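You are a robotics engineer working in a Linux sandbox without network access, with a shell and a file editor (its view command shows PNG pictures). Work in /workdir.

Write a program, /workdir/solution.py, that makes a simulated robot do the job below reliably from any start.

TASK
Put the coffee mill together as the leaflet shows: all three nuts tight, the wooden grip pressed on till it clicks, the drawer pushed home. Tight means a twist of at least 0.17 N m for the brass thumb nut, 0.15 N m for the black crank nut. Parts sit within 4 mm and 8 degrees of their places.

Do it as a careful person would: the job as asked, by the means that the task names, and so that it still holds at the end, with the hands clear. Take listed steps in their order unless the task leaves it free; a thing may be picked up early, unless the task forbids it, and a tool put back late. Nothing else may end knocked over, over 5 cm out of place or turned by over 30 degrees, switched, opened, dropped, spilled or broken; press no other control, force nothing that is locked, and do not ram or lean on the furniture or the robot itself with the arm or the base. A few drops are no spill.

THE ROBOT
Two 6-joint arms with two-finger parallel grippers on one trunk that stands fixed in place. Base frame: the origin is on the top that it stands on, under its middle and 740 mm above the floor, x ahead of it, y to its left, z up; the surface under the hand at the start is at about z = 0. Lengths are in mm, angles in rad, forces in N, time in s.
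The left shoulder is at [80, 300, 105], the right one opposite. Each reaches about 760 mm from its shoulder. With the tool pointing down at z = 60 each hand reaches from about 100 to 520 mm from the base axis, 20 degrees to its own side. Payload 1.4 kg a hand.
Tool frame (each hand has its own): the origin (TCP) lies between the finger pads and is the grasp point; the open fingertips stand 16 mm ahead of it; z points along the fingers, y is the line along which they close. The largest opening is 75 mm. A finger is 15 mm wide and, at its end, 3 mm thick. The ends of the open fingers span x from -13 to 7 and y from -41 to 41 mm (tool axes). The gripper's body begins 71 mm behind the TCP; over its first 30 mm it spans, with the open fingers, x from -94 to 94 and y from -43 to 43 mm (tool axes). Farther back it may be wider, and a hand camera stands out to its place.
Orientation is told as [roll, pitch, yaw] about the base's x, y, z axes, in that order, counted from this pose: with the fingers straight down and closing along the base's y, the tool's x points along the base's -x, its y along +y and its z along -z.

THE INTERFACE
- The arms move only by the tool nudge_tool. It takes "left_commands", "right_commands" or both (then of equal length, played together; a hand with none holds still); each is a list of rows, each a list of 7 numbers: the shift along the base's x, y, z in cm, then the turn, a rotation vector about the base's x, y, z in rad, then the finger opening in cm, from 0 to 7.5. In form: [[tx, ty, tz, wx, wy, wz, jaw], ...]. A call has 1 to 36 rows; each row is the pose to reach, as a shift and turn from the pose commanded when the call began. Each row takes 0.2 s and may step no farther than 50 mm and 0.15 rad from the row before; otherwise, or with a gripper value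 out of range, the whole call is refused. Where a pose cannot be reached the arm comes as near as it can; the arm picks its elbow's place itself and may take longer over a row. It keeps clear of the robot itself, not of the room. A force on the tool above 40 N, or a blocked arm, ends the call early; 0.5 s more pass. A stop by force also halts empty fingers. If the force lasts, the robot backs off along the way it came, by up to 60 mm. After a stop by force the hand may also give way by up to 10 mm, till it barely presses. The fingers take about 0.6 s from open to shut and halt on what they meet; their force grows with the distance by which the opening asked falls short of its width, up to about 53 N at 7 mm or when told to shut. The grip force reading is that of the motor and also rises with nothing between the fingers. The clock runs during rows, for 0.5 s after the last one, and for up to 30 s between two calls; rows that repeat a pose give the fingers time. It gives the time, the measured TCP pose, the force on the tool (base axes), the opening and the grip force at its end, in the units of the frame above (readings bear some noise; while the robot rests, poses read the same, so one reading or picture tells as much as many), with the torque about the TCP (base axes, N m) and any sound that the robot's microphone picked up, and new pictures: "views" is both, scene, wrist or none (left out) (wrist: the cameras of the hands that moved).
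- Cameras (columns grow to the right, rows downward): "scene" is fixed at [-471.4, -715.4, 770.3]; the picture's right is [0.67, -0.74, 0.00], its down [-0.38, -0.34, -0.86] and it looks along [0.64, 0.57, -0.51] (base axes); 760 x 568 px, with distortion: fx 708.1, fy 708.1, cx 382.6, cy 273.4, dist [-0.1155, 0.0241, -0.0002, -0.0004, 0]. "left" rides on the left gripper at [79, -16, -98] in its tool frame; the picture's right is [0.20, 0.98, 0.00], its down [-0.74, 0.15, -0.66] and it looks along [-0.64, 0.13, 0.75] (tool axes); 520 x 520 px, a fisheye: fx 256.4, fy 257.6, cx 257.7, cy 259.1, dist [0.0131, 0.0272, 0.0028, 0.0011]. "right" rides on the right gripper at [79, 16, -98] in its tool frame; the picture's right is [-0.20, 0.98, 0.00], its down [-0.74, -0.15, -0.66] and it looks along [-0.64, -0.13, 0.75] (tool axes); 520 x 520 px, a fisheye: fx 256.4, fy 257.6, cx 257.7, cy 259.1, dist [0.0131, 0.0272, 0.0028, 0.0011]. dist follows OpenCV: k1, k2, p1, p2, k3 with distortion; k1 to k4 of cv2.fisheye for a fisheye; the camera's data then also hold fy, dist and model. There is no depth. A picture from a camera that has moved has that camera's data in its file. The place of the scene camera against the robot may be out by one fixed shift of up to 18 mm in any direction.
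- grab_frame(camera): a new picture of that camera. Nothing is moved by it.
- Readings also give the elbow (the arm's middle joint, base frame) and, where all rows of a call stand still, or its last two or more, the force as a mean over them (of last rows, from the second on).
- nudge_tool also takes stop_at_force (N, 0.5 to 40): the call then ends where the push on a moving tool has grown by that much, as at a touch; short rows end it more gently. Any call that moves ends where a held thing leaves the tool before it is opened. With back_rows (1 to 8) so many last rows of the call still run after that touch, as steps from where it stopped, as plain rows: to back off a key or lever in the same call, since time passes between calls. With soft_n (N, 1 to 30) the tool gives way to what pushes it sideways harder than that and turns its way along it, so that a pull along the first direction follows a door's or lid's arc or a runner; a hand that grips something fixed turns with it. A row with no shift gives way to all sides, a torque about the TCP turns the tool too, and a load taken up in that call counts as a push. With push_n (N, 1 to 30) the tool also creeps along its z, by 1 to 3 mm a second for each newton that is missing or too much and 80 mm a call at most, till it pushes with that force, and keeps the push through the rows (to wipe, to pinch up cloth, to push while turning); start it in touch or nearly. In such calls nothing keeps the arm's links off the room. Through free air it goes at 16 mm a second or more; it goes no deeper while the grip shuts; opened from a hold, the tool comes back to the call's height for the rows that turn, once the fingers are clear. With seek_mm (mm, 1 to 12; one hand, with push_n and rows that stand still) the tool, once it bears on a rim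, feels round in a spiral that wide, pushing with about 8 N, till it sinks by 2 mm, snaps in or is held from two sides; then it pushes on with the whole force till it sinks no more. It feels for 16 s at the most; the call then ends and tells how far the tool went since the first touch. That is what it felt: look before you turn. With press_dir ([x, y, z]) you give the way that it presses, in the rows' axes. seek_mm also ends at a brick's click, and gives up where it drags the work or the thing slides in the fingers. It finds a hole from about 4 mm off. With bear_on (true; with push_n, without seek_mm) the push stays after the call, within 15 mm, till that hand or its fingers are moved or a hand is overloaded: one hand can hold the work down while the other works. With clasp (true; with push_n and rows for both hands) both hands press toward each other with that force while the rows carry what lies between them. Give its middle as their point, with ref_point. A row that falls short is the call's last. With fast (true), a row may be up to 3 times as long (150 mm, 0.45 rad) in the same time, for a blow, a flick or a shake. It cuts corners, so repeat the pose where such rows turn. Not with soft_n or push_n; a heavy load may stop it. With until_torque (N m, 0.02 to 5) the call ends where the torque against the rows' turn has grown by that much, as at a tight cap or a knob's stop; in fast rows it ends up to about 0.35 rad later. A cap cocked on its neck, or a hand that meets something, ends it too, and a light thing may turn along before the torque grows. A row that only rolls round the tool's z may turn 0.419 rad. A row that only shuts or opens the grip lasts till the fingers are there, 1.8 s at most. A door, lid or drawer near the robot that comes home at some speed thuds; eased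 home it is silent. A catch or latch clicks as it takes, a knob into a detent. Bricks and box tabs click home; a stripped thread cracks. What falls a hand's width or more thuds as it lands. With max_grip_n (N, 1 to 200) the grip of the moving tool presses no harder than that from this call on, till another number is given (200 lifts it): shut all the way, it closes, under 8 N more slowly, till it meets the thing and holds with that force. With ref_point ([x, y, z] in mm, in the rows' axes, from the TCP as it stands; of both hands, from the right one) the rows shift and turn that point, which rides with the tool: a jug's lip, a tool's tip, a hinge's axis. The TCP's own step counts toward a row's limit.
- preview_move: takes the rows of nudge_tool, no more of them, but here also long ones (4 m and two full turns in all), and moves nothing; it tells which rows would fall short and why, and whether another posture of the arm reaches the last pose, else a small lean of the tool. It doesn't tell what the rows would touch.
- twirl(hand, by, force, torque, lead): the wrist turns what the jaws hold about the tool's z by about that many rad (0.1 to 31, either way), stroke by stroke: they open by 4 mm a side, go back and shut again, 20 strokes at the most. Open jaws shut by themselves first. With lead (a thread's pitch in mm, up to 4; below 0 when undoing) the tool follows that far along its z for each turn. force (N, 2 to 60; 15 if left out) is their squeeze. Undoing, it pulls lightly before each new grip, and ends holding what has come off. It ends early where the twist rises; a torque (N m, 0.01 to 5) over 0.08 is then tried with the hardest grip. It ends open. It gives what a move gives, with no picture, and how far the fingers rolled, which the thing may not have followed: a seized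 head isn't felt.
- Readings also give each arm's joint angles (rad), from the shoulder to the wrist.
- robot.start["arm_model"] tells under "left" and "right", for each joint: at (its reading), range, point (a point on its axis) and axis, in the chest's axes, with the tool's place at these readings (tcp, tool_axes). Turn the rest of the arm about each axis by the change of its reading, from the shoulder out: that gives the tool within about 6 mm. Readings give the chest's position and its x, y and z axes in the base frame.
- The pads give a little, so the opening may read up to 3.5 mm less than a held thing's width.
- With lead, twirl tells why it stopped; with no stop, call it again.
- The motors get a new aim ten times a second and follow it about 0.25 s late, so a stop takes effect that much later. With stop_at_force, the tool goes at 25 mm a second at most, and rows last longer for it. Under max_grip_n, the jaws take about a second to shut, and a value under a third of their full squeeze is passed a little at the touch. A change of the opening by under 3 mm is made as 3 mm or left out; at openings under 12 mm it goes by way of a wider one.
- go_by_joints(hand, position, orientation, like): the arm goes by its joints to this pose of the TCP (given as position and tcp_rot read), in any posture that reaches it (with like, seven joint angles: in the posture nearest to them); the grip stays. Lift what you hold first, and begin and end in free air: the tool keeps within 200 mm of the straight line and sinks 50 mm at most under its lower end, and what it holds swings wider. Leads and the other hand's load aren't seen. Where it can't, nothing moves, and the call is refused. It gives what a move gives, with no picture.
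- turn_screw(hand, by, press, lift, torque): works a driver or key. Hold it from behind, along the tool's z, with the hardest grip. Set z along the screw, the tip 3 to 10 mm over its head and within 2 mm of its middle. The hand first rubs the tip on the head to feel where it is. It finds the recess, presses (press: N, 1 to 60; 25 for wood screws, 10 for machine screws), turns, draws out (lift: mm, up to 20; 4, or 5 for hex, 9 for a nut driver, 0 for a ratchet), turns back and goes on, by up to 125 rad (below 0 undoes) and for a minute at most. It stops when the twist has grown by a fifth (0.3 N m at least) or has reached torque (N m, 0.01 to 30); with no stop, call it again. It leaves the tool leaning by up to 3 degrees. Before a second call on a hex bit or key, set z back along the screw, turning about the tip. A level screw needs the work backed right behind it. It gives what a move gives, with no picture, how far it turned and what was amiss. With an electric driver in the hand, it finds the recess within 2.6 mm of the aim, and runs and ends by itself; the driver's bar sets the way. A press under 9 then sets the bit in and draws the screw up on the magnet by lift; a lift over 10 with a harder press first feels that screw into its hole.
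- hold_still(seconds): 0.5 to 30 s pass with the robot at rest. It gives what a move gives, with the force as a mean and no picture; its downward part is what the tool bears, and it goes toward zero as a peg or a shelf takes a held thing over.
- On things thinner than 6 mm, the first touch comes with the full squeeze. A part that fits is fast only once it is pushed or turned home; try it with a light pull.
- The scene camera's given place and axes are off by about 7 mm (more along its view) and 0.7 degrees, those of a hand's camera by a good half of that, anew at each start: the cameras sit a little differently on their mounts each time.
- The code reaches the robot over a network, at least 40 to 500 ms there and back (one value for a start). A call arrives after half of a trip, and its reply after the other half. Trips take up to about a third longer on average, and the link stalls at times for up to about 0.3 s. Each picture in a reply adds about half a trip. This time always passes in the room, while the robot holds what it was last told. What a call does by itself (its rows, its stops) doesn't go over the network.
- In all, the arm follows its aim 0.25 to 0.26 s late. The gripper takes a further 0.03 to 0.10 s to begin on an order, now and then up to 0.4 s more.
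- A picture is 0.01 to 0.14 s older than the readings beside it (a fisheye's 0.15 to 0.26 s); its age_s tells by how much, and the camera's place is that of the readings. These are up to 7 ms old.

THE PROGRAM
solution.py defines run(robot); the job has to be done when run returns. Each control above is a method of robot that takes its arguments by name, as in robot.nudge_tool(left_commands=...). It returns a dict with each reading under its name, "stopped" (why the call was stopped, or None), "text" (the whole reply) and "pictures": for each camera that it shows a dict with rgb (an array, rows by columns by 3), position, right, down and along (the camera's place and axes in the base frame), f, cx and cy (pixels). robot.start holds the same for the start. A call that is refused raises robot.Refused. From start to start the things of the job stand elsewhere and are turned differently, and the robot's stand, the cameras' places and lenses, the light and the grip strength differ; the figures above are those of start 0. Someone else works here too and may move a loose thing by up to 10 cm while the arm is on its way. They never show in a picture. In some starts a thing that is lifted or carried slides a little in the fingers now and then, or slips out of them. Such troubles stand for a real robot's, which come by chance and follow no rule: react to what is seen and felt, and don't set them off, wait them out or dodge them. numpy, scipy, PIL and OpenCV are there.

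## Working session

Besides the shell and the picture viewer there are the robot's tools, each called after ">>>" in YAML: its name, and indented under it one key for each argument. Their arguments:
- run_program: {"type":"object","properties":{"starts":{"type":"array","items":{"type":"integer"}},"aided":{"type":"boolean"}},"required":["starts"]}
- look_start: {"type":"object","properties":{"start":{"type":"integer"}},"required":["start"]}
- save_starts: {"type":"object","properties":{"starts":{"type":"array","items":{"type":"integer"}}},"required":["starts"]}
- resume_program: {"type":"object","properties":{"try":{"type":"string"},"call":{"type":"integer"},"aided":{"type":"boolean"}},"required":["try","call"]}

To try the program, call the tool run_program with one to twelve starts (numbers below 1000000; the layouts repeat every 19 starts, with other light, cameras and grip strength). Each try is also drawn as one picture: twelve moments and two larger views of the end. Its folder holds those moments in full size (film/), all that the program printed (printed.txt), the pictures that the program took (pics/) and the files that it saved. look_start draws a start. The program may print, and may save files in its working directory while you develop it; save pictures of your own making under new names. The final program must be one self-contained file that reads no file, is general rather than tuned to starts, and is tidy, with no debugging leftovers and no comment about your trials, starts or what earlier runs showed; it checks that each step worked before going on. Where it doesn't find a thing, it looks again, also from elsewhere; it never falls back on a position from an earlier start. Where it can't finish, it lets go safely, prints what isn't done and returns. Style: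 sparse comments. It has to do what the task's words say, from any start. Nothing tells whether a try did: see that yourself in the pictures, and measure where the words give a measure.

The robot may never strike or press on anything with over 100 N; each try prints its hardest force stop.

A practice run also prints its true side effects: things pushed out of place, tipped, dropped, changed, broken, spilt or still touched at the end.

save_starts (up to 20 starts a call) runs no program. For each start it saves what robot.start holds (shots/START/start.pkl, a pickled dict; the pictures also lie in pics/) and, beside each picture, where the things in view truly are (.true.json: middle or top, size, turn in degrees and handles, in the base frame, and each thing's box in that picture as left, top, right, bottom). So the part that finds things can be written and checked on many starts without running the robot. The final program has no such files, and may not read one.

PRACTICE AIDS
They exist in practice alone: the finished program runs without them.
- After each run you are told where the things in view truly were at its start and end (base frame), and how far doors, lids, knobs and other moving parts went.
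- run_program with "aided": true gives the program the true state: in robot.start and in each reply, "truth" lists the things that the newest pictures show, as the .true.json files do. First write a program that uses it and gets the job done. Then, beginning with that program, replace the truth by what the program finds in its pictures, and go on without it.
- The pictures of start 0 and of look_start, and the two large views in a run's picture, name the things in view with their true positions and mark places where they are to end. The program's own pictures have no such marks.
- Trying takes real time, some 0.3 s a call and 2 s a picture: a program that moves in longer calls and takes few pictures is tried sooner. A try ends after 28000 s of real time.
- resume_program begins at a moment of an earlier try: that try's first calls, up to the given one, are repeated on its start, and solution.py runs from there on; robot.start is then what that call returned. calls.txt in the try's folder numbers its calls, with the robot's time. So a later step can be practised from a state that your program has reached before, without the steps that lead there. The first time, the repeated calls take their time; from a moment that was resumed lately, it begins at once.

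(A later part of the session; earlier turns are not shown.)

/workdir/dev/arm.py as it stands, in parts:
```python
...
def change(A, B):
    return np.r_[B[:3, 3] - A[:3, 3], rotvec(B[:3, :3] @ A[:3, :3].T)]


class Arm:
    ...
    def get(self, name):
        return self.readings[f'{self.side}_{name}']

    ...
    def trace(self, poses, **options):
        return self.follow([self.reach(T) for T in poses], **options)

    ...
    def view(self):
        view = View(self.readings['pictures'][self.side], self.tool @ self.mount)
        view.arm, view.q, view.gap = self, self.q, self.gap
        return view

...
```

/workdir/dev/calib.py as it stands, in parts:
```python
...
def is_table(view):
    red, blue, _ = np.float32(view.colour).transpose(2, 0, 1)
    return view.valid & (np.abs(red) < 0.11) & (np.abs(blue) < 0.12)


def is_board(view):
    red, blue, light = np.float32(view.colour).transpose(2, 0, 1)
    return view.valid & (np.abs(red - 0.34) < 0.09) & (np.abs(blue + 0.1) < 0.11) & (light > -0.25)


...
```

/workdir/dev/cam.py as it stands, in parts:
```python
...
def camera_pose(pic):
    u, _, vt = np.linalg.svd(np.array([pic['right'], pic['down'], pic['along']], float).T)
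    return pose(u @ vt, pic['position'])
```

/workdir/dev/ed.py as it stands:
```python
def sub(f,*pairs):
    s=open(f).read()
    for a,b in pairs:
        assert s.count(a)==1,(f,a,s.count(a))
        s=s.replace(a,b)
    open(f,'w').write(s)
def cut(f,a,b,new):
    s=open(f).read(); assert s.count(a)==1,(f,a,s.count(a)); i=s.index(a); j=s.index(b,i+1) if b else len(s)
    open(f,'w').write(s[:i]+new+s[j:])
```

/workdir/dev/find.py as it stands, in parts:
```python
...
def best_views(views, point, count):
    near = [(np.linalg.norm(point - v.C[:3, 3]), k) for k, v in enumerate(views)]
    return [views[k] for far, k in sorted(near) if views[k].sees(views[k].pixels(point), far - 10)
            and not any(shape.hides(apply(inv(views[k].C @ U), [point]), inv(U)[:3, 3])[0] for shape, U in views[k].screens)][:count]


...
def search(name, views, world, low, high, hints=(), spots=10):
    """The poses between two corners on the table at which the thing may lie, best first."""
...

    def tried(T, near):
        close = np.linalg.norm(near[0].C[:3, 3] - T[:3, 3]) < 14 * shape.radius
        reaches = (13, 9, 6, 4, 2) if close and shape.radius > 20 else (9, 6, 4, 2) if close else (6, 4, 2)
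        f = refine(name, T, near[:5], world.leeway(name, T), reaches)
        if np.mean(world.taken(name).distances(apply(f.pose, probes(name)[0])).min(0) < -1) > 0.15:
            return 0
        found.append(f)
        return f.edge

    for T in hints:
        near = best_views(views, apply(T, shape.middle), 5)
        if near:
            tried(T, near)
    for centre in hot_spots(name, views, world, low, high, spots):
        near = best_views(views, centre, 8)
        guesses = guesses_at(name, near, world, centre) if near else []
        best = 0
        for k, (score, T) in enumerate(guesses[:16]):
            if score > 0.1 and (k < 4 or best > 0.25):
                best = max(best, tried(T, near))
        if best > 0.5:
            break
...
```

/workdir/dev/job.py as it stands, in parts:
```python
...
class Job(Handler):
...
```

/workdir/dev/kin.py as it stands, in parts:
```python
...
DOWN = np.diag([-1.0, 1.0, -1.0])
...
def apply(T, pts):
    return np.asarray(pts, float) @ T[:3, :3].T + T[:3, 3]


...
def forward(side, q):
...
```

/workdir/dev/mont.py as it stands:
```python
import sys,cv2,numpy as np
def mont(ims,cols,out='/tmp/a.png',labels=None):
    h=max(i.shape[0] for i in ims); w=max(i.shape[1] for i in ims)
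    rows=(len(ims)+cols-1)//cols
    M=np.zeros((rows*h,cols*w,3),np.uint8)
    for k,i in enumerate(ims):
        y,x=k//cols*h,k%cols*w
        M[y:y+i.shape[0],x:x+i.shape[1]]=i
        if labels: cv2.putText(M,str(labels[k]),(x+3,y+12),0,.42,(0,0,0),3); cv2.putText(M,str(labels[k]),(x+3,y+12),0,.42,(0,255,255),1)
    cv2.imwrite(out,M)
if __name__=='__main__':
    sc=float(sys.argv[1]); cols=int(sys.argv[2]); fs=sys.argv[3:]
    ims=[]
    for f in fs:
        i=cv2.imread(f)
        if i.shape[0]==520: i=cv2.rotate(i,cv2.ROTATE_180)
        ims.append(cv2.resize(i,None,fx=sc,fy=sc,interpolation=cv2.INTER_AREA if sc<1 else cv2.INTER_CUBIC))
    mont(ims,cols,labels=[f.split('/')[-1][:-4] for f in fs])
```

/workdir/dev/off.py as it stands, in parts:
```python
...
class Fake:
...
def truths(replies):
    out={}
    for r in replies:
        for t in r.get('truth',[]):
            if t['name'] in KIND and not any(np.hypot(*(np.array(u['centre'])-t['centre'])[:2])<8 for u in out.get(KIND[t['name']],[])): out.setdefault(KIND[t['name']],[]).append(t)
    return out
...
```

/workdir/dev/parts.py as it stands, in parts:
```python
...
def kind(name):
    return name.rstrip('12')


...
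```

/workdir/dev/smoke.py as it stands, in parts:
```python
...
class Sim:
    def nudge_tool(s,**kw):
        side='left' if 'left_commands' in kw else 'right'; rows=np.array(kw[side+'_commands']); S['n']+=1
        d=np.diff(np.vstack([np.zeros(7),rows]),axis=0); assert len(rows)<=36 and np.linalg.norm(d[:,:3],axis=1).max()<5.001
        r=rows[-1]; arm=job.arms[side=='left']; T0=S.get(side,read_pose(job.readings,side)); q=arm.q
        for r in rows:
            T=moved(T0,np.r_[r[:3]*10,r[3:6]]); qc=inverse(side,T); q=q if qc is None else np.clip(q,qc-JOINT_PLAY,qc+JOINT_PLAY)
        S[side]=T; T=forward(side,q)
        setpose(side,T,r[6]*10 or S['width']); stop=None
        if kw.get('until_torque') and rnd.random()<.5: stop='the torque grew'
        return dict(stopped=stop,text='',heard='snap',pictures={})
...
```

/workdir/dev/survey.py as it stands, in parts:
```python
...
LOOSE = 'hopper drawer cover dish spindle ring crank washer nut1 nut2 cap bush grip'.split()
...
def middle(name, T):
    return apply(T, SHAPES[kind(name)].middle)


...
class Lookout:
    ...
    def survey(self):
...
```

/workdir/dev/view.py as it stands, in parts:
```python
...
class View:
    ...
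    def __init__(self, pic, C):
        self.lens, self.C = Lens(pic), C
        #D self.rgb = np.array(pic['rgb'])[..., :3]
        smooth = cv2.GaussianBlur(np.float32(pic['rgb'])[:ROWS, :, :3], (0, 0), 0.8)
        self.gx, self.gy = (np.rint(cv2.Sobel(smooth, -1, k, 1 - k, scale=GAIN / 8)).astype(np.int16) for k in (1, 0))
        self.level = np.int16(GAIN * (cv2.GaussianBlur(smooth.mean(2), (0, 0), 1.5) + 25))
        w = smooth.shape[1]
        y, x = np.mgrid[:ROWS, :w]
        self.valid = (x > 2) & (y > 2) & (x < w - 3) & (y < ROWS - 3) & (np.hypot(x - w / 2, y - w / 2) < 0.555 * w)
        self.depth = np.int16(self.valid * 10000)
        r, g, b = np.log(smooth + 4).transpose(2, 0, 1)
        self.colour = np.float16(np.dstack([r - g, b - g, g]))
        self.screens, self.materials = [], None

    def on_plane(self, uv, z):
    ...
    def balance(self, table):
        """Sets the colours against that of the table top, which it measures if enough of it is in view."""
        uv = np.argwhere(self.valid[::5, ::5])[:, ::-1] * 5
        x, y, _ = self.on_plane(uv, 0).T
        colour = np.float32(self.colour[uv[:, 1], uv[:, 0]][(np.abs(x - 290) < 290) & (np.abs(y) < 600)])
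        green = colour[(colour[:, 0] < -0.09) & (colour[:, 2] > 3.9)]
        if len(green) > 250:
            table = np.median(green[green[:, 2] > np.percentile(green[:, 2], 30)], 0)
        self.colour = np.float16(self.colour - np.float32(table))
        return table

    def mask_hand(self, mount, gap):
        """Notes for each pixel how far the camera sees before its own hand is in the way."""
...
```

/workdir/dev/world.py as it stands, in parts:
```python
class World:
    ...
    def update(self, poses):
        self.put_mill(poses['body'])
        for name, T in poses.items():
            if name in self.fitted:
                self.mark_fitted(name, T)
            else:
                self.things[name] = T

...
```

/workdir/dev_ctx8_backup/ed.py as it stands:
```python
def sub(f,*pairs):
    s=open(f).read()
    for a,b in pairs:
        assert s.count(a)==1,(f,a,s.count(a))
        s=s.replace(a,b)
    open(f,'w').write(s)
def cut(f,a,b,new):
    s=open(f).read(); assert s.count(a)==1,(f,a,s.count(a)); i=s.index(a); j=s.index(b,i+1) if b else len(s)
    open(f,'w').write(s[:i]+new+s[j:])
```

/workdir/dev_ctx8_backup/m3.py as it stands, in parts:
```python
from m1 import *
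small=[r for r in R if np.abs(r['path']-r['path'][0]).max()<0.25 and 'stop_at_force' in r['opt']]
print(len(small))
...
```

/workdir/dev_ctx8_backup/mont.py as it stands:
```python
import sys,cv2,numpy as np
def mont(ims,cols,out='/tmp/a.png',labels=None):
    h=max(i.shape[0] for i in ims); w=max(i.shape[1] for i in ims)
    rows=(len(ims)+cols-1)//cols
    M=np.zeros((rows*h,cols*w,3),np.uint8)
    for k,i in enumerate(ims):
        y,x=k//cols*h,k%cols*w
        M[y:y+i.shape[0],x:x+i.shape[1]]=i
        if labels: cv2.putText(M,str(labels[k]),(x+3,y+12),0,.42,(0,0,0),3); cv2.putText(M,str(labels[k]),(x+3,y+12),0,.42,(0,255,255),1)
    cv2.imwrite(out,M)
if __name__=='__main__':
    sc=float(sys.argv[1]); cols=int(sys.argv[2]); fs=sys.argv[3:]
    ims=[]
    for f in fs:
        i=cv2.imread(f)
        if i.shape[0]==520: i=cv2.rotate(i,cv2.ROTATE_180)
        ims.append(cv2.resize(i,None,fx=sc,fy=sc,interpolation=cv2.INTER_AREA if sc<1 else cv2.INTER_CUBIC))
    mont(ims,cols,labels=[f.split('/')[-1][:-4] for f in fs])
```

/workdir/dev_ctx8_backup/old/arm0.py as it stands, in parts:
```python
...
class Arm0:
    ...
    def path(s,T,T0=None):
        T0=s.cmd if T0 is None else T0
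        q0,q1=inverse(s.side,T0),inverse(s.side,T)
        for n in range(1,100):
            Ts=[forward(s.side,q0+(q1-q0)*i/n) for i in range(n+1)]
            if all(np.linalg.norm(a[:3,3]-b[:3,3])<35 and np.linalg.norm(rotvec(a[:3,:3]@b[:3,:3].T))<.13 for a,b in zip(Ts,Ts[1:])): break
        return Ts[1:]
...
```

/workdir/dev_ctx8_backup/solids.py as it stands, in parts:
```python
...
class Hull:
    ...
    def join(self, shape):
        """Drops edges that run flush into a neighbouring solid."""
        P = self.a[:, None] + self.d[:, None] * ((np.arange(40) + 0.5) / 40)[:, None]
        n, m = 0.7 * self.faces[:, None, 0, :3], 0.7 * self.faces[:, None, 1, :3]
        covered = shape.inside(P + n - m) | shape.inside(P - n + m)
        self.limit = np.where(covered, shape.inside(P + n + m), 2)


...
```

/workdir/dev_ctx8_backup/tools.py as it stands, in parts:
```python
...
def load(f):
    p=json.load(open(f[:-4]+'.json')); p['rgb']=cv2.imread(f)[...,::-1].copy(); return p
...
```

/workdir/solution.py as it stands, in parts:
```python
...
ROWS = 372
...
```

```bash
cd /workdir/dev; cat > rp.py <<'E'
"""replays of a run folder's pictures"""
from off import *
import re,ast
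def shots(run,upto=10**9):
    """[(call, side, readings)] for every wrist picture; call 0 is the start"""
    files=sorted(f for f in glob.glob(run+'/pics/*.json') if 'true' not in f and 'scene' not in f); files.sort(key=lambda f:int(os.path.basename(f).split('_')[0]))
    calls=[(int(l.split()[0]),l.split()[2],float(re.search(r'\] ([\d.]+) (None|stopped|[a-z])',l.split("'views'")[1])[1])) for l in open(run+'/trace.txt') if "'views': 'wrist'" in l]
    calls=[(0,'left',75.),(0,'right',75.)]+calls
    Q={m[0]:m[4] for m in pickle.load(open(run+'/moves.pkl','rb'))}; mount={}; out=[]
    for (c,side,gap),f in zip(calls,files):
        assert side in f,(c,side,f)
        if c in Q and side not in mount: mount[side]=inv(forward(side,Q[c]))@camera_pose(json.load(open(f)))
    for (c,side,gap),f in zip(calls,files):
        if c>upto: break
        out.append((c,side,Lazy(f,side,gap,mount[side])))
    return out
class Lazy:
    def __init__(s,*a): s.a=a
    def __call__(s):
        f,side,gap,mount=s.a; d=json.load(open(f)); d['rgb']=cv2.imread(f[:-5]+'.png')[...,::-1]; T=camera_pose(d)@inv(mount)
        U,_,V=np.linalg.svd(T[:3,:3]); R=U@V
        return {'pictures':{side:d},side+'_position':T[:3,3],side+'_tcp_rot':Rotation.from_matrix(R@DOWN).as_euler('xyz'),side+'_finger_gap':gap}
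def start_job(run,upto=23):
    S=shots(run,upto); a,b=S[0][2](),S[1][2](); start={**a,**b,'pictures':{**a['pictures'],**b['pictures']}}
    job=Job(Fake(start)); job.views=[]
    def sweep(arm):
        out=[]
        for c,side,r in S:
            if side==arm.side and c<=22: job.readings.update(r()); out.append(arm.view())
        job.views+=out; return out
    job.sweep=sweep; job.sweeps=1; job.face_drawer=lambda v:0
    return job
def view_at(job,run,call,tag='obs'):
    """the picture of a call with the camera pose that the run fitted"""
    c,side,r=[s for s in shots(run,call)][-1]; arm=job.arms[side=='left']; job.readings.update(r())
    _,q,gap,C,mount,things,held=pickle.load(open(f'{run}/o{call:04d}_{tag}.pkl','rb'))
    v=arm.view(); v.C=C; v.mask_hand(mount,gap); v.balance(arm.table); v.things=things; arm.mount=mount
    arm.drift=np.eye(4); arm.drift=C@inv(mount)@inv(arm.tool)
    return v
E
cat > t34.py <<'E'
from rp import *
import off
for run in sys.argv[1:]:
    job=start_job(run); t=time.time()
    try: job.survey(); print(run,'ok',time.time()-t)
    except Trouble as e: print(run,e)
    rows=[]
    for v in job.views:
        c=np.float32(v.colour); m=v.valid&(c[...,2]>0.1)&(c[...,0]>0.2)&(c[...,0]<.45)&(c[...,1]<0.05)&(c[...,1]>-.25)
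        raw=v.rgb[:ROWS][m]; tb=v.rgb[:ROWS][is_table(v)]
        if m.sum()>3000: print(v.arm.side[0],m.sum(),'board',np.median(c[m],0),np.median(raw,0),'table',np.median(tb,0),len(tb),is_board(v).sum())
E
./py t34.py ../runs/042_start80 | head -24;  ./py t34.py ../runs/042_start79 | head -8
```

```text
../runs/042_start80 the two boards were not found
r 5986 board [ 0.25 -0.05  0.31] [253. 227. 162.] table [138. 160. 120.] 66688 5586
r 8706 board [ 0.23 -0.03  0.33] [253. 230. 167.] table [139. 161. 121.] 71085 4781
r 14112 board [ 0.23 -0.03  0.35] [247. 227. 166.] table [133. 154. 116.] 77428 8937
r 15366 board [ 0.24 -0.06  0.34] [254. 230. 162.] table [135. 157. 118.] 61073 10472
r 16544 board [ 0.28 -0.05  0.34] [248. 214. 151.] table [123. 144. 108.] 46499 13910
r 6295 board [ 0.27 -0.07  0.25] [251. 219. 156.] table [135. 158. 120.] 45306 5920
r 14653 board [ 0.25 -0.06  0.31] [252. 226. 163.] table [131. 152. 117.] 80151 10360
r 8668 board [ 0.26 -0.08  0.23] [253. 223. 158.] table [144. 168. 127.] 66150 7706
r 9550 board [ 0.23 -0.03  0.31] [247. 225. 166.] table [132. 154. 116.] 85195 3811
l 39612 board [ 0.31 -0.02  0.34] [221. 190. 144.] table [106. 129. 101.] 34186 37424
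l 20543 board [ 0.29 -0.06  0.26] [253. 217. 164.] table [129. 155. 125.] 35478 23998
l 4932 board [ 0.27 -0.1   0.18] [253. 218. 157.] table [142. 165. 133.] 77180 11794
l 7321 board [ 0.26 -0.06  0.18] [248. 215. 160.] table [149. 171. 135.] 56325 11609
l 10701 board [ 0.24 -0.03  0.26] [255. 227. 173.] table [144. 164. 127.] 34651 7853
l 6133 board [ 0.24 -0.06  0.24] [254. 221. 159.] table [147. 166. 128.] 33076 7164
l 10669 board [ 0.25 -0.01  0.23] [253. 222. 165.] table [147. 166. 126.] 74430 6252
l 18729 board [0.25 0.   0.31] [239. 212. 163.] table [128. 147. 114.] 56094 9225
../runs/042_start79 ok 46.02219557762146
r 21665 board [ 0.32 -0.08  0.39] [189. 164. 119.] table [ 89. 108.  85.] 85033 22306
r 17047 board [ 0.33 -0.09  0.38] [172. 149. 106.] table [80. 98. 77.] 65696 19279
r 19808 board [ 0.32 -0.09  0.4 ] [181. 157. 113.] table [ 83. 102.  80.] 67363 21720
r 28455 board [ 0.32 -0.1   0.36] [182. 158. 113.] table [ 87. 105.  83.] 65411 30281
r 27124 board [ 0.31 -0.1   0.36] [183. 159. 114.] table [ 87. 106.  84.] 52530 30071
r 13413 board [ 0.34 -0.1   0.38] [170. 147. 105.] table [79. 95. 76.] 46322 16018
r 7979 board [ 0.34 -0.11  0.35] [173. 150. 107.] table [ 82. 102.  80.] 38906 10649
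```

>>> save_starts:
  starts: [100,101,102,103,104,105,106,107,108,109,110,111,112,113,114,115,116,117,118,119]

```text
shots/100: start.pkl, pics/000_scene.true.json, pics/000_right.true.json, pics/000_left.true.json
shots/101: start.pkl, pics/000_scene.true.json, pics/000_right.true.json, pics/000_left.true.json
shots/102: start.pkl, pics/000_scene.true.json, pics/000_right.true.json, pics/000_left.true.json
shots/103: start.pkl, pics/000_scene.true.json, pics/000_right.true.json, pics/000_left.true.json
shots/104: start.pkl, pics/000_scene.true.json, pics/000_right.true.json, pics/000_left.true.json
shots/105: start.pkl, pics/000_scene.true.json, pics/000_right.true.json, pics/000_left.true.json
shots/106: start.pkl, pics/000_scene.true.json, pics/000_right.true.json, pics/000_left.true.json
shots/107: start.pkl, pics/000_scene.true.json, pics/000_right.true.json, pics/000_left.true.json
shots/108: start.pkl, pics/000_scene.true.json, pics/000_right.true.json, pics/000_left.true.json
shots/109: start.pkl, pics/000_scene.true.json, pics/000_right.true.json, pics/000_left.true.json
shots/110: start.pkl, pics/000_scene.true.json, pics/000_right.true.json, pics/000_left.true.json
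shots/111: start.pkl, pics/000_scene.true.json, pics/000_right.true.json, pics/000_left.true.json
shots/112: start.pkl, pics/000_scene.true.json, pics/000_right.true.json, pics/000_left.true.json
shots/113: start.pkl, pics/000_scene.true.json, pics/000_right.true.json, pics/000_left.true.json
shots/114: start.pkl, pics/000_scene.true.json, pics/000_right.true.json, pics/000_left.true.json
shots/115: start.pkl, pics/000_scene.true.json, pics/000_right.true.json, pics/000_left.true.json
shots/116: start.pkl, pics/000_scene.true.json, pics/000_right.true.json, pics/000_left.true.json
shots/117: start.pkl, pics/000_scene.true.json, pics/000_right.true.json, pics/000_left.true.json
shots/118: start.pkl, pics/000_scene.true.json, pics/000_right.true.json, pics/000_left.true.json
shots/119: start.pkl, pics/000_scene.true.json, pics/000_right.true.json, pics/000_left.true.json
```

```bash
cd /workdir/dev; cat > t35.py <<'E'
from off import *
fs=sorted(glob.glob('../shots/*/pics/000_left.png')+glob.glob('../runs/0[34]*/pics/000_left.png')+glob.glob('../runs/00[6789]*/pics/000_left.png')); seen={}; ims=[]
for f in fs:
    n=int(f.split('/')[2].split('start')[-1])
    if n in seen: continue
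    r=[]
    for s in('left','right'):
        im=cv2.imread(f.replace('left',s))[...,::-1][:ROWS].astype(float); L=np.log(im+4); m=(L[...,0]-L[...,1]<-.09)&(L[...,1]>3.7)&(L[...,2]<L[...,1])
        r.append(np.median(im[m],0) if m.sum()>500 else np.zeros(3))
    seen[n]=(r,f)
o=sorted(seen,key=lambda n:max(seen[n][0][0][1],seen[n][0][1][1]))
print(len(o),' '.join('%d:%d/%d'%(n,seen[n][0][0][1],seen[n][0][1][1]) for n in o))
c=np.array([np.log((r+4)/(r[1]+4))[[0,2]] for n in o for r in seen[n][0] if r[1]]); print(np.percentile(c,[0,5,50,95,100],axis=0).T)
pick=o[:3]+o[-7:]
mont([cv2.resize(cv2.rotate(cv2.imread(seen[n][1]),cv2.ROTATE_180),None,fx=.55,fy=.55,interpolation=cv2.INTER_AREA) for n in pick],5,labels=pick)
E
./py t35.py
```

```text
94 7:86/93 27:99/99 109:99/91 5:100/93 106:101/96 28:106/106 34:107/104 26:99/108 88:93/108 105:99/109 30:94/110 9:102/110 960:100/111 40:111/111 79:111/108 963:108/112 23:112/98 111:100/112 112:96/112 961:103/113 957:94/114 967:113/114 12:103/114 60:93/115 86:85/116 103:116/111 117:111/116 119:85/116 8:110/116 82:117/107 118:117/109 4:117/108 59:105/118 64:97/118 81:102/118 116:102/118 33:103/119 42:120/108 45:85/120 83:97/120 24:86/121 113:121/120 2:102/122 31:111/122 110:115/122 41:103/123 62:109/123 114:124/112 18:119/124 65:108/125 965:117/126 19:126/117 25:113/126 84:112/126 100:114/127 61:118/128 78:108/129 968:105/130 20:118/130 955:118/131 67:128/131 15:131/118 954:120/132 69:112/132 104:105/132 14:119/132 101:133/129 17:133/108 85:125/134 6:135/132 115:135/132 1:136/133 63:119/137 10:129/137 0:112/138 959:131/140 102:140/140 962:141/136 966:118/141 38:141/123 11:118/141 956:130/142 964:143/134 107:143/0 958:129/144 3:145/127 39:142/149 44:147/149 108:123/155 66:154/156 16:131/158 43:117/160 13:104/170 80:129/174
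[[-0.26 -0.24 -0.19 -0.14 -0.1 ]
 [-0.3  -0.26 -0.2  -0.15 -0.13]]
```

View /tmp/a.png

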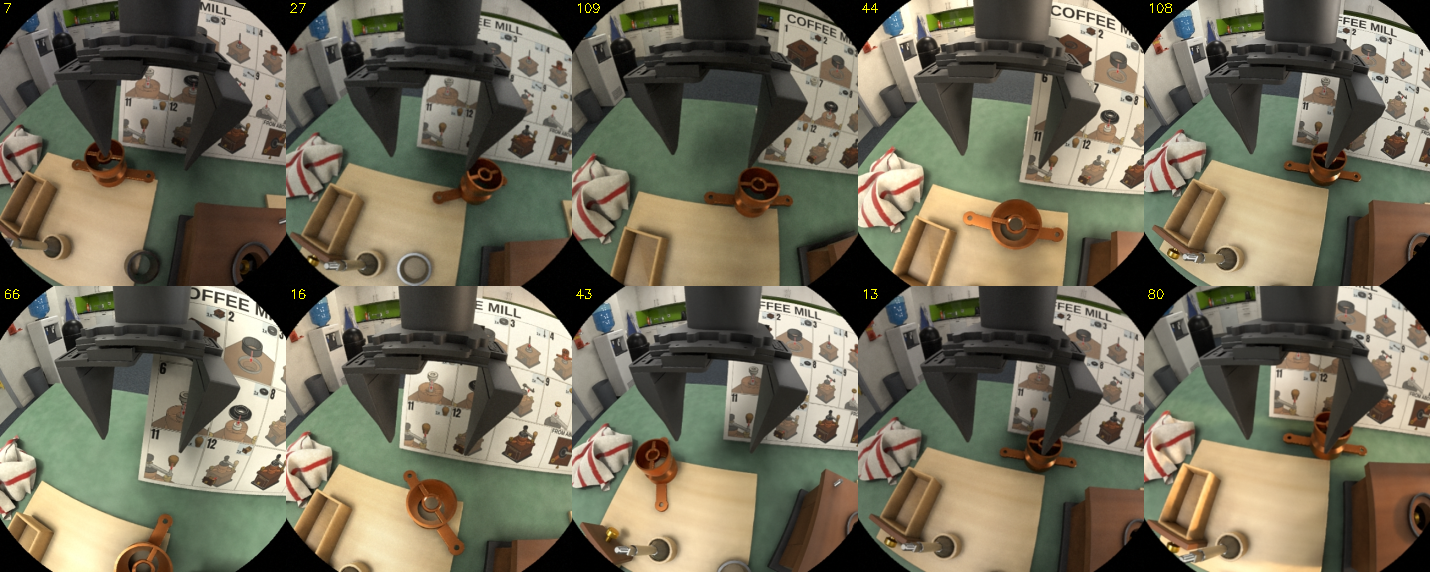

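```bash
cd /workdir/dev; cat > t36.py <<'E'
from off import *
fs=sorted(glob.glob('../shots/*/pics/000_left.png')+glob.glob('../runs/0[34]*/pics/000_left.png')+glob.glob('../runs/00[6789]*/pics/000_left.png')); seen={}
for f in fs:
    n=int(f.split('/')[2].split('start')[-1])
    for s in('left','right'):
        im=cv2.GaussianBlur(cv2.imread(f.replace('left',s))[...,::-1][20:ROWS].astype(np.float32),(0,0),1); L=np.log(im+4); r,b=L[...,0]-L[...,1],L[...,2]-L[...,1]
        m=(r+b<-.2)&(r<0.0)&(b>-.45)&(L[...,1]>3.9)
        seen[n,s]=(np.median(r[m]),np.median(b[m]),m.sum(),f.replace('left',s))
o=sorted(seen,key=lambda k:-seen[k][0]); print([(k,np.round(seen[k][:3],2).tolist()) for k in o[:8]])
print([(k,np.round(seen[k][:3],2).tolist()) for k in sorted(seen,key=lambda k:seen[k][2])[:3]])
mont([cv2.resize(cv2.rotate(cv2.imread(seen[n][3]),cv2.ROTATE_180),None,fx=.55,fy=.55,interpolation=cv2.INTER_AREA) for n in o[:4]+o[-1:]],5,labels=o[:4]+o[-1:])
im=cv2.imread('../runs/042_start80/pics/010_right.png'); print(im[520-1-422:520-1-402:3,520-1-262:520-1-244:4,::-1].reshape(-1,3).tolist())
E
./py t36.py
```

```text
[((100, 'right'), [-0.09, -0.24, 79078.0]), ((81, 'right'), [-0.11, -0.25, 81946.0]), ((84, 'left'), [-0.12, -0.24, 48346.0]), ((60, 'left'), [-0.12, -0.24, 63138.0]), ((69, 'left'), [-0.12, -0.27, 51907.0]), ((25, 'left'), [-0.12, -0.26, 54438.0]), ((44, 'right'), [-0.13, -0.25, 82581.0]), ((967, 'right'), [-0.14, -0.25, 95854.0])]
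[((107, 'right'), [nan, nan, 0.0]), ((954, 'left'), [-0.19, -0.13, 34820.0]), ((42, 'left'), [-0.19, -0.18, 35671.0])]
[[255, 255, 255], [115, 105, 91], [135, 114, 85], [162, 143, 118], [255, 255, 255], [255, 255, 251], [157, 152, 139], [134, 117, 94], [196, 184, 170], [255, 255, 252], [253, 253, 248], [251, 249, 245], [236, 233, 223], [255, 254, 250], [255, 250, 242], [235, 221, 197], [255, 255, 247], [255, 255, 251], [255, 249, 235], [246, 220, 184], [197, 169, 124], [221, 190, 146], [239, 215, 168], [238, 205, 151], [243, 205, 144], [205, 168, 118], [223, 183, 126], [241, 203, 140], [243, 202, 140], [250, 214, 148], [204, 163, 111], [223, 183, 124], [237, 197, 134], [245, 206, 142], [245, 211, 147]]
numpy/_core/fromnumeric.py:3860: RuntimeWarning: Mean of empty slice.
  return _methods._mean(a, axis=axis, dtype=dtype,
numpy/_core/_methods.py:144: RuntimeWarning: invalid value encountered in divide
  ret = ret.dtype.type(ret / rcount)
```

View /tmp/a.png

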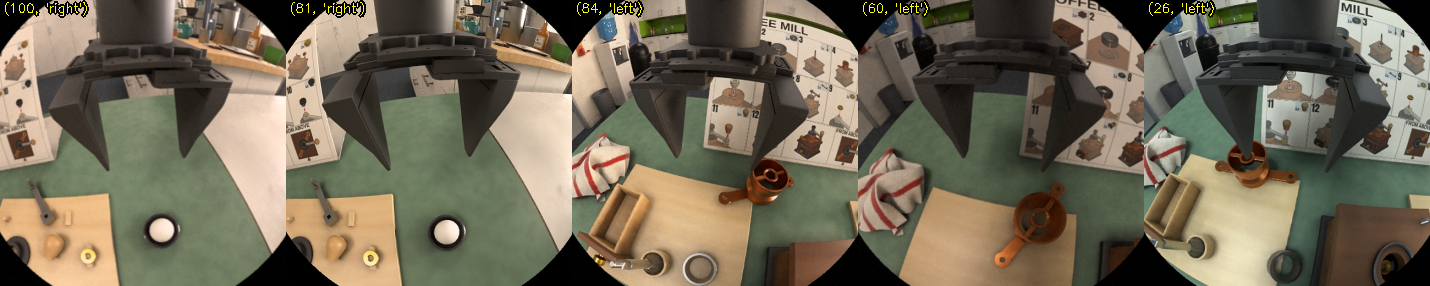

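```bash
cd /workdir/dev; python mont.py 0.5 3 ../shots/107/pics/000_right.png ../shots/107/pics/000_left.png ../shots/107/pics/000_scene.png; cat ../shots/107/pics/000_right.json | head -c 400; python -c "
import pickle,numpy as np
s=pickle.load(open('../shots/107/start.pkl','rb')); r=np.array(s['pictures']['right']['rgb']); print(r.shape,r.mean(),r.std()); print(s['text'][:900])"
```

```text
{"position": [319.0, -280.5, 228.3], "right": [0.2097, 0.9777, 0.0116], "down": [0.731, -0.1647, 0.6621], "along": [0.6493, -0.1304, -0.7493], "f": 256.4, "cx": 257.7, "cy": 259.1, "fy": 257.6, "dist": [0.0131, 0.0272, 0.0028, 0.0011], "model": "fisheye", "age_s": 0.224}(520, 520, 3) 111.45479783037476 65.72142546346105
clock: 0.0
left_position: [399.2, 296.6, 120.2]
left_tcp_rot: [-0.009, -0.007, 0.007]
left_contact_force: [0.4, -1.2, 0.1]
left_torque: [-0.01, -0.01, 0.0]
left_finger_gap: 75.0
left_gripper_force: 0.1
left_joint angles: [0.005, 0.429, 0.0, 1.321, 1.386, 1.562, 0.012]
left_elbow: [190.0, 298.8, 344.9]
right_position: [399.9, -296.4, 130.7]
right_tcp_rot: [0.009, -0.009, -0.005]
right_contact_force: [-1.2, -0.4, 0.0]
right_torque: [-0.04, 0.01, 0.0]
right_finger_gap: 75.0
right_gripper_force: 0.0
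right_joint angles: [0.005, 0.433, 0.0, 1.272, 1.428, 1.562, 0.01]
right_elbow: [191.1, -298.9, 344.9]
chest position: [-0.2, 0.1, 105.1]
chest axes: [[1.0, 0.0, 0.0], [0.0, 1.0, 0.0], [0.0, 0.0, 1.0]]
```

View /tmp/a.png

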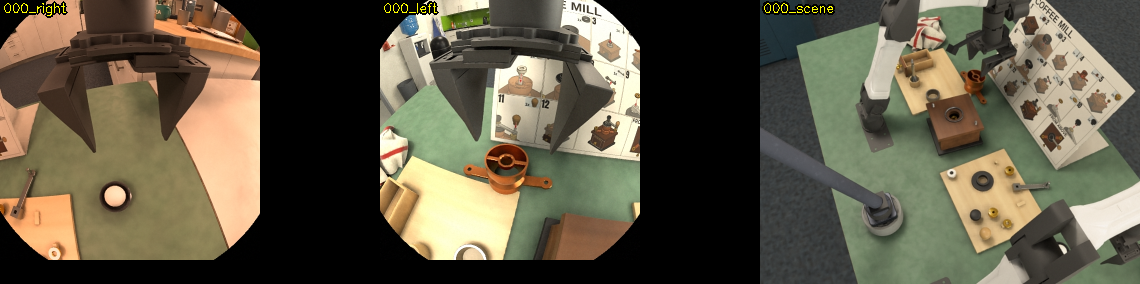

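```bash
cd /workdir/dev; cat > t36.py <<'E'
from off import *
fs=sorted(glob.glob('../shots/*/pics/000_left.png')+glob.glob('../runs/0[34]*/pics/000_left.png')+glob.glob('../runs/00[6789]*/pics/000_left.png')); seen={}
for f in fs:
    n=int(f.split('/')[2].split('start')[-1])
    for s in('left','right'):
        im=cv2.GaussianBlur(cv2.imread(f.replace('left',s))[...,::-1].astype(np.float32),(0,0),1); 
        g=im[400:480,200:320].mean((0,1)); g=np.log(g/g[1])[[0,2]]
        L=np.log(im[20:ROWS]+4); r,b=L[...,0]-L[...,1],L[...,2]-L[...,1]
        m=(r-g[0]<-.1)&(L[...,1]>3.9)
        seen[n,s]=(np.median(r[m]),np.median(b[m]),*g,m.sum())
A=np.array(list(seen.values())); print(np.percentile(np.c_[A,A[:,:2]-A[:,2:4]],[0,5,50,95,100],axis=0).T, seen[107,'right'])
E
./py t36.py
```

```text
[[    -0.26     -0.24     -0.19     -0.13      0.1 ]
 [    -0.38     -0.26     -0.19     -0.14     -0.13]
 [    -0.06     -0.02      0.03      0.1       0.35]
 [    -0.29     -0.15     -0.07     -0.01      0.03]
 [ 34954.    38665.6   75767.    96033.3  122431.  ]
 [    -0.25     -0.24     -0.22     -0.2      -0.18]
 [    -0.17     -0.16     -0.13     -0.1      -0.07]] (np.float32(0.096604824), np.float32(-0.38416195), np.float32(0.3473074), np.float32(-0.2933062), np.int64(122431))
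```

```bash
cd /workdir/dev; cat > e11.py <<'E'
from ed import *
sub('view.py',
("""        self.screens, self.materials = [], None
""","""        self.clipped = smooth[..., :2] > 228
        grip = np.log(np.mean(pic['rgb'][400:480, 200:320], (0, 1)) + 1)
        self.grey = grip[0] - grip[1]
        self.screens, self.materials = [], None
"""),
("""        green = colour[(colour[:, 0] < -0.09) & (colour[:, 2] > 3.9)]""","""        green = colour[(colour[:, 0] < self.grey - 0.12) & (colour[:, 2] > 3.9)]"""),
("""        self.colour = np.float16(self.colour - np.float32(table))
""","""        red, blue, light = (self.colour - np.float32(table)).transpose(2, 0, 1)
        # An overexposed pixel is given the hue of pale wood or white that its blue suggests.
        blue = np.where(self.clipped[..., 1], np.minimum(blue, 0.12), blue)
        red = np.where(self.clipped[..., 0], np.maximum(red, np.minimum(0.28 - blue / 2, 0.42)), red)
        self.colour = np.float16(np.dstack([red, blue, light]))
"""))
sub('find.py',
("""    def tried(T, near):
        close =""","""    def tried(T, near):
        if not near:
            return 0
        close ="""),
("""        near = best_views(views, apply(T, shape.middle), 5)
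        if near:
            tried(T, near)
""","""        tried(T, best_views(views, apply(T, shape.middle), 5))
"""))
E
python e11.py; cat > t34.py <<'E'
"""replay surveys: t34 RUN[:gr,gg,gb] ..."""
from rp import *
import rp
for arg in sys.argv[1:]:
    run,*g=arg.split(':'); g=np.array(g[0].split(','),float) if g else np.ones(3)
    call=Lazy.__call__
    def cast(s):
        r=call(s)
        for p in r['pictures'].values(): p['rgb']=np.uint8(np.clip(p['rgb']*g,0,255))
        return r
    Lazy.__call__=cast
    job=start_job(run); t=time.time(); S={}
    old=rp.search
    import off
    def spy(name,*a,_f=off.search):
        f=_f(name,*a); S.setdefault(name,[]).append(int(f[0].edge*100) if f else 0); return f
    off.search=spy
    try:
        job.survey(); tr=truths([{'truth':json.load(open(f))} for f in sorted(glob.glob(run+'/pics/0[012]*true.json'))[:20]]) if 0 else None
        print(arg[-24:],'%.0fs'%(time.time()-t),' '.join('%s:%s(%d,%d)'%(n[:4],max(S.get(kind(n),[0])),*middle(n,T)[:2]) for n,T in job.world.things.items()),'MISSING',[n for n in LOOSE if n not in job.world.things])
    except Trouble as e: print(arg,e)
    off.search=spy.__kwdefaults__['_f']; Lazy.__call__=call
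E
./py t34.py ../runs/042_start80 ../runs/042_start79:1.8,1.4,1.1 & ./py t34.py ../runs/042_start79 ../runs/042_start79:1.55,1.7,1.85; wait
```

```text
../runs/042_start80 45s body:33(327,139) leaf:0(611,149) hopp:42(457,240) draw:38(295,425) cove:48(325,-58) dish:41(371,-334) spin:37(272,347) ring:44(221,266) cran:38(412,-111) wash:43(329,-194) nut1:42(427,-9) nut2:42(229,-32) cap:47(262,-184) bush:47(383,-22) grip:42(347,20) MISSING []
/042_start79:1.8,1.4,1.1 37s body:44(267,75) leaf:0(570,81) hopp:33(355,254) draw:39(166,391) cove:56(278,-106) dish:42(357,-355) spin:33(228,300) ring:36(223,190) cran:47(341,-173) wash:44(282,-242) nut1:51(342,-46) nut2:51(229,-181) cap:61(282,-42) bush:55(186,-179) grip:45(408,-169) MISSING []
../runs/042_start79 45s body:37(268,74) leaf:0(571,82) draw:40(166,391) cove:56(278,-107) dish:42(357,-355) ring:36(223,190) cran:47(342,-173) wash:43(281,-241) nut1:52(343,-46) nut2:52(229,-181) cap:60(283,-42) bush:57(186,-179) grip:45(408,-169) hopp:31(356,253) spin:32(228,300) MISSING []
42_start79:1.55,1.7,1.85 41s body:36(267,75) leaf:0(570,82) draw:36(166,394) cove:56(278,-106) dish:42(356,-355) spin:33(228,300) ring:36(222,190) cran:47(341,-173) wash:44(282,-242) nut1:51(342,-46) nut2:51(228,-181) cap:61(282,-42) bush:51(185,-179) grip:46(407,-169) hopp:32(355,254) MISSING []
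```

```bash
cd /workdir/dev; R=../runs/042_start80; sed -n '111,116p;143,149p' $R/trace.txt | sed "s/nudge_tool//; s/'stop_at_force'//; s/'views'//" | cut -c1-230; cat > t37.py <<'E'
from off import *
M=pickle.load(open(sys.argv[1]+'/moves.pkl','rb')); a,b=map(int,sys.argv[2:4])
for c,side,path,orders,q,lead,push,stop,opt,held in M:
    if a<=c<=b: print(c,side,'q',q.round(2),'goal-q mrad',((path[-1]-q)*1000).round(0),'order-q',((orders[-1]-q)*1000).round(0),'mm',change(forward(side,q),forward(side,path[-1]))[:3].round(1))
E
./py t37.py $R 111 149 | sed -n '1,4p;18,24p'; python mont.py 0.8 4 $R/o0113_obs_hopper.png $R/o0117_obs_hopper.png $R/o0145_obs_hopper.png $R/o0150_obs_hopper.png
```

```text
111  left (8, [-0.23, 0.08, -0.75, -0.01, -0.0, 0.01, 0.0]) {: 'none', : 13} [324.6, 125.0, 153.8] [1.8, -1.5, 1.7] [0.08, 0.15, 0.04] 58.9 None {}
112  left (2, [-0.12, 0.03, -0.1, 0.0, -0.0, -0.0, 0.0]) {: 'none', : 13} [324.5, 125.0, 153.9] [1.3, -3.0, 1.3] [0.11, 0.11, 0.03] 58.9 None {}
113  left (2, [0.0, 0.0, 0.0, 0.0, 0.0, 0.0, 0.0]) {: 'wrist'} [324.5, 124.9, 153.9] [1.8, -2.1, 0.4] [0.1, 0.09, 0.04] 58.9 None {}
114  left (7, [0.07, 0.01, 0.08, -0.0, 0.0, -0.01, 0.0]) {: 'none', : 13} [324.2, 125.3, 154.5] [1.7, -1.3, 0.2] [-0.04, 0.01, 0.02] 58.9 None {}
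115  left (2, [0.0, 0.0, 0.0, 0.0, 0.0, 0.0, 0.0]) {: 'wrist'} [324.6, 125.6, 154.1] [2.0, -2.4, 2.0] [0.11, 0.11, 0.09] 58.9 None {}
116  left (7, [0.01, 0.06, 0.02, 0.0, 0.0, 0.0, 0.0]) {: 'none', : 13} [324.7, 127.0, 154.9] [0.4, -1.7, -0.9] [0.03, 0.03, 0.04] 58.9 None {}
143  left (2, [0.0, 0.0, 0.0, 0.0, 0.0, 0.0, 0.0]) {: 'wrist'} [325.2, 122.0, 155.9] [3.0, -0.9, -1.3] [-0.02, 0.09, 0.0] 58.9 None {}
144  left (7, [-0.05, 0.31, -0.02, -0.0, 0.0, -0.0, 0.0]) {: 'none', : 13} [325.2, 126.3, 157.4] [2.7, -2.7, -1.3] [-0.01, 0.03, 0.04] 58.9 None {}
145  left (2, [0.0, 0.0, 0.0, 0.0, 0.0, 0.0, 0.0]) {: 'wrist'} [325.2, 126.3, 157.3] [2.3, -2.1, 0.1] [0.01, 0.04, 0.03] 58.9 None {}
146  right (2, [0.0, 0.0, 0.0, 0.0, 0.0, 0.0, 7.5]) {: 'wrist'} [342.1, -2.8, 242.6] [0.7, 0.5, 0.2] [-0.02, 0.07, -0.02] 75.0 None {}
147  left (7, [-0.05, -0.05, 0.05, -0.0, -0.01, 0.02, 0.0]) {: 'none', : 13} [323.5, 125.1, 156.1] [2.5, -1.9, -0.7] [0.01, 0.06, -0.05] 58.9 None {}
148  left (2, [0.0, 0.0, 0.0, 0.0, 0.0, 0.0, 0.0]) {: 'wrist'} [323.9, 125.0, 156.3] [2.5, -1.7, -0.2] [0.02, 0.06, -0.05] 58.9 None {}
149  left (9, [0.19, -0.11, -0.05, 0.0, 0.01, -0.02, 0.0]) {: 'none', : 13} [328.1, 125.0, 158.3] [-0.1, -1.0, -0.6] [0.05, 0.0, 0.08] 58.9 None {}
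111 left q [-0.67 -0.15  1.9   0.9  -0.32 -0.66] goal-q mrad [ 2.  4.  5. -8.  1.  6.] order-q [  4.   1.   8. -17.   9.   6.] mm [ 1.   0.2 -2.3]
112 left q [-0.67 -0.15  1.9   0.89 -0.32 -0.66] goal-q mrad [-1.  3.  9. -7. -2. -2.] order-q [  1.   0.  12. -16.   6.   4.] mm [-0.   0.1 -3.3]
114 left q [-0.67 -0.16  1.9   0.89 -0.31 -0.65] goal-q mrad [  4.   5.   7. -11.   5.   7.] order-q [  5.   2.  10. -20.  13.  16.] mm [ 1.2 -0.1 -3.2]
116 left q [-0.66 -0.15  1.9   0.9  -0.31 -0.65] goal-q mrad [  3.   2.  14. -19.   5.   1.] order-q [  4.  -1.  17. -28.  13.  10.] mm [ 1.1 -0.9 -3.7]
149 left q [-0.66 -0.13  1.86  0.93 -0.31 -0.65] goal-q mrad [ -1.  -6.  37. -48.   0.   5.] order-q [ -0.  -9.  40. -57.   8.  14.] mm [ 2.  -1.9 -6.7]
```

View /tmp/a.png

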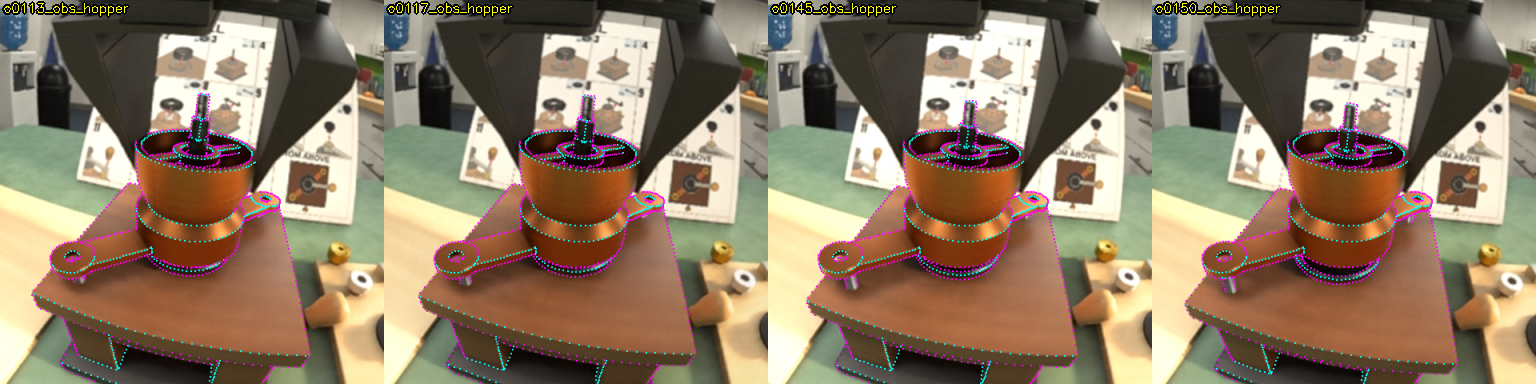

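```bash
cd /workdir/dev; cat > t37.py <<'E'
from off import *
M=pickle.load(open(sys.argv[1]+'/moves.pkl','rb')); a,b=map(int,sys.argv[2:4]); last=None; acc=0
for c,side,path,orders,q,lead,push,stop,opt,held in M:
    if a<=c<=b and held:
        if last is not None: acc=acc+orders[0]-last
        last=orders[-1]
        print(c,'order-q',((orders[-1]-q)*1000).round(0),'true',((orders[-1]-q-acc)*1000).round(0),'left mm',change(forward(side,q),forward(side,path[-1]))[:3].round(1),push is not None,stop and 'STOP' or '')
E
./py t37.py ../runs/042_start80 89 149 | sed -n '1,13p;20p;26p;30,40p'; ./lg ../runs/042_start86 150 75 100 | grep -v "HELD" | cut -c1-130 | head -24
```

```text
89 order-q [ -1.  -4.  10. -19.   7.   4.] true [ -1.  -4.  10. -19.   7.   4.] left mm [ 0.2 -1.6 -1.2] True 
90 order-q [  4.  -5.  10. -20.  13.  13.] true [  4.  -5.  10. -20.  13.  13.] left mm [ 1.3  0.2 -0.9] True 
91 order-q [  1.   2.   3. -15.   6.  10.] true [  1.   2.   3. -15.   6.  10.] left mm [ 1.5 -1.1 -0.9] True 
92 order-q [  1.   4.   3. -12.   8.  10.] true [  1.   4.   3. -12.   8.  10.] left mm [ 0.9 -1.  -1.8] True 
94 order-q [  7.   0.  14. -21.  14.  13.] true [  6.   2.  10. -18.  12.  12.] left mm [ 1.4  1.3 -3.1] True 
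95 order-q [  2.  -2.  10. -20.  -1.  -1.] true [  1.   0.   6. -17.  -2.  -2.] left mm [ 0.7 -0.7 -1.9] True 
96 order-q [  2.  -1.   7. -16.  -3.  -2.] true [  2.   1.   3. -13.  -5.  -3.] left mm [ 0.8 -0.3 -1.5] True 
97 order-q [  0.   2.   7. -15.  -3.  -1.] true [  0.   5.   3. -12.  -4.  -2.] left mm [ 0.4 -1.1 -2.4] True 
99 order-q [ -2.  -0.  13. -24.   5.   8.] true [ -3.   2.   8. -21.   4.   7.] left mm [ 0.8 -1.9 -2.7] True 
101 order-q [ -1.   1.   9. -21.   7.   7.] true [ -1.   3.   4. -16.   7.   7.] left mm [ 1.2 -1.6 -2.1] True 
102 order-q [ -2.   1.   8. -18.   6.   7.] true [ -2.   3.   3. -13.   6.   7.] left mm [ 0.9 -1.  -2. ] True 
105 order-q [  1.  -1.  10. -22.  -3.  -7.] true [  0.   2.   5. -16.  -4.  -7.] left mm [ 1.4 -0.7 -2. ] True 
106 order-q [ -1.  -0.   9. -19.  -4.  -4.] true [ -2.   2.   4. -12.  -5.  -5.] left mm [ 0.4 -1.1 -2.2] True 
116 order-q [  4.  -1.  17. -28.  13.  10.] true [  1.   2.   8. -18.  11.   9.] left mm [ 1.1 -0.9 -3.7] True 
130 order-q [  5.  -7.  28. -44.  10.  12.] true [  4.   1.   9. -19.   9.   9.] left mm [ 2.5 -0.8 -4.1] True 
140 order-q [  1.  -7.  28. -45.   8.  -4.] true [  1.   2.   3. -13.   7.  -5.] left mm [ 2.5 -0.7 -4.4] True 
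142 order-q [  3.  -6.  27. -45.  -2.   8.] true [  2.   3.   2. -14.  -2.   8.] left mm [ 3.2 -0.7 -4.3] True 
144 order-q [  4. -11.  40. -60.   8.  10.] true [  3.  -3.  16. -28.   8.  11.] left mm [ 3.  -1.4 -5.9] True 
147 order-q [  3.  -6.  29. -49.  -4.  -5.] true [  3.   2.   4. -17.  -4.  -4.] left mm [ 3.3 -1.3 -4.6] True 
149 order-q [ -0.  -9.  40. -57.   8.  14.] true [  1.  -2.  16. -24.  12.  16.] left mm [ 2.  -1.9 -6.7] True 
[75] at [ 5.28 -4.13 52.94] 0.41 [3.20 -3.60 0.30] [([315 -35 163] [136 190] -45 1)]
[76] peck 44 [0.82 0.21] [ 2.5 -0.27 44.49] None
[77] at [ 3.57 -0.64 44.53] 0.46 [2.30 -4.20 -0.60] [([313 -31 154] [127 181] -45 1)]
[78] peck 44 [-0.56 0.63] [ 1.02 0.51 44.42] None
[79] at [ 1.88 1.21 43.32] 0.42 [2.40 -4.50 0.30] [([312 -29 153] [126 180] -45 1)]
[80] peck 44 [-0.56 0.63] [ 1.36 1.1 45.47] None
[82] cross 0.56 [-0.17 -0.04 -0.2 ][ 0. -0.5 0.1] -0.09
[82] at [ 0.66 0.07 45.99] 0.39 [0.60 -1.60 -0.20] [([311 -30 155] [129 182] -45 1)]
[83] peck 44 [0.04 0.63] [ 2.41 1.11 47.56] None
[84] at [ 1.63 0.65 47.68] 0.25 [0.10 -1.90 -0.80] [([312 -30 157] [131 184] -45 0)]
[85] peck 44 [-1.09 1.11] [-1.45 0.62 45.24] None
[86] at [-0.23 1.21 45.07] 0.40 [1.90 -3.90 -0.20] [([310 -29 154] [128 181] -45 0)]
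[87] peck 44 [-0.49 -0.18] [ 0.21 0.45 45.58] None
[89] cross 0.55 [-0.16 -0.05 -0.05][ 0. -0.4 0.1] 0.04
[89] at [ 0.5 0.11 45.49] 0.27 [1.60 -1.30 -1.70] [([310 -30 155] [128 181] -45 0)]
[90] peck 44 [0. 1.37] [ 1.69 3.03 47.08] None
[91] at [ 0.05 1.77 47.17] 0.49 [1.30 -2 -0.90] [([310 -29 157] [130 183] -45 0)]
[92] peck 44 [-1.59 0.45] [-1. 1.18 44.47] None
[93] at [ 0.31 1.58 44.01] 0.31 [2.40 -4.80 -0.70] [([310 -29 153] [127 180] -45 0)]
[94] peck 44 [0.41 0.02] [-0.66 0.27 46.34] None
[96] cross 0.55 [-0.2 -0. 0.1][ 0. -0.3 0.1] 0.19
[96] at [-0.08 0.74 46.67] 0.33 [1.80 -2.70 -0.90] [([310 -29 156] [130 182] -45 0)]
[97] peck 44 [0.04 1.27] [-0.29 2.43 46.09] None
[98] at [-1.05 1.55 46.28] 0.75 [1.90 -1.60 -1] [([309 -29 156] [129 182] -45 0)]
```

```bash
cd /workdir/dev; ./lg ../runs/042_start86 150 655 702 | grep -v "HELD" | cut -c1-120 | awk 'NR<=26 || NR>48'
```

```text
[657] ===== 11 wooden grip
[657] ---- checkpoint step11
[659] guesses crank [0.85 0.59 0.04][-12.6 -13.4 -14.2]
[661] guesses crank [3.96 3.9 3.9 ][ 1.7 -0.8 -7.6]
[663] locate grip [(0.51 1.90 0) (0.51 1.80 0) (0.34 1 54) (0.33 1 53)]
[663] plan grip right 2.50 40.08 38.87 [-2.52 0. 27.11]
[668] gripped grip 26.70 28.80 [ 1.26 -0.26 -0.08][-0. -0.3 0.4]
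[668] in hand [ 1.1 0.15 -1.58][-0. 0.5 0.5] -0.27
[670] at mill 0.44
[671] watch left [-163.4 138.85 -0.2 ] [ 0.76 0.59 -0.27]
[671] cross 0.48 [-0.76 -0.37 2.1 ][-0.1 1.4 0.1] 2.19
[672] at [-0.63 1.74 21.9 ] 2.70 [2.20 1.70 2] [([356 44 200] [181 220] -8 4)]
[673] peck 17 [0. 0.] [-0.36 0.41 15.84] None
[674] sink 15.84 15.37 None
[675] at [-1.13 2.17 16.81] 0.35 [1.10 1.70 2.60] [([356 44 194] [176 213] -8 2)]
[676] peck 17 [ 0.56 -1.08] [ 0.37 0.1 17.03] None
[678] cross 0.54 [ 0.33 -0.19 0.58][ 0.3 7.2 -0.4] 0.31
[678] at [-4.16 0.68 18.31] 8.26 [1 2.30 2] [([357 43 194] [176 212] -8 1)]
[679] peck 17 [ 2.5 -1.43] [ 0.89 -2.68 17.77] None
[681] cross 0.45 [-0.69 0.02 0.77][ 0. -0.7 -0.1] 1.01
[681] at [ 1.17 -3.61 19.46] 2.51 [0.80 0.30 4] [([362 37 195] [174 215] -10 8)]
[682] peck 17 [2.51 0.38] [ 3.35 1.29 19.9 ] None
[683] at [ 4.11 2.49 17.62] 2.40 [1.50 0.70 4.30] [([364 43 195] [175 215] -11 6)]
[684] peck 17 [-0.36 -0.39] [-0.2 0.69 14.96] None
[685] sink 14.96 14.77 None
[687] cross 0.37 [-0.6 -0.08 0.86][-0.1 0.2 0.1] 1.05
```

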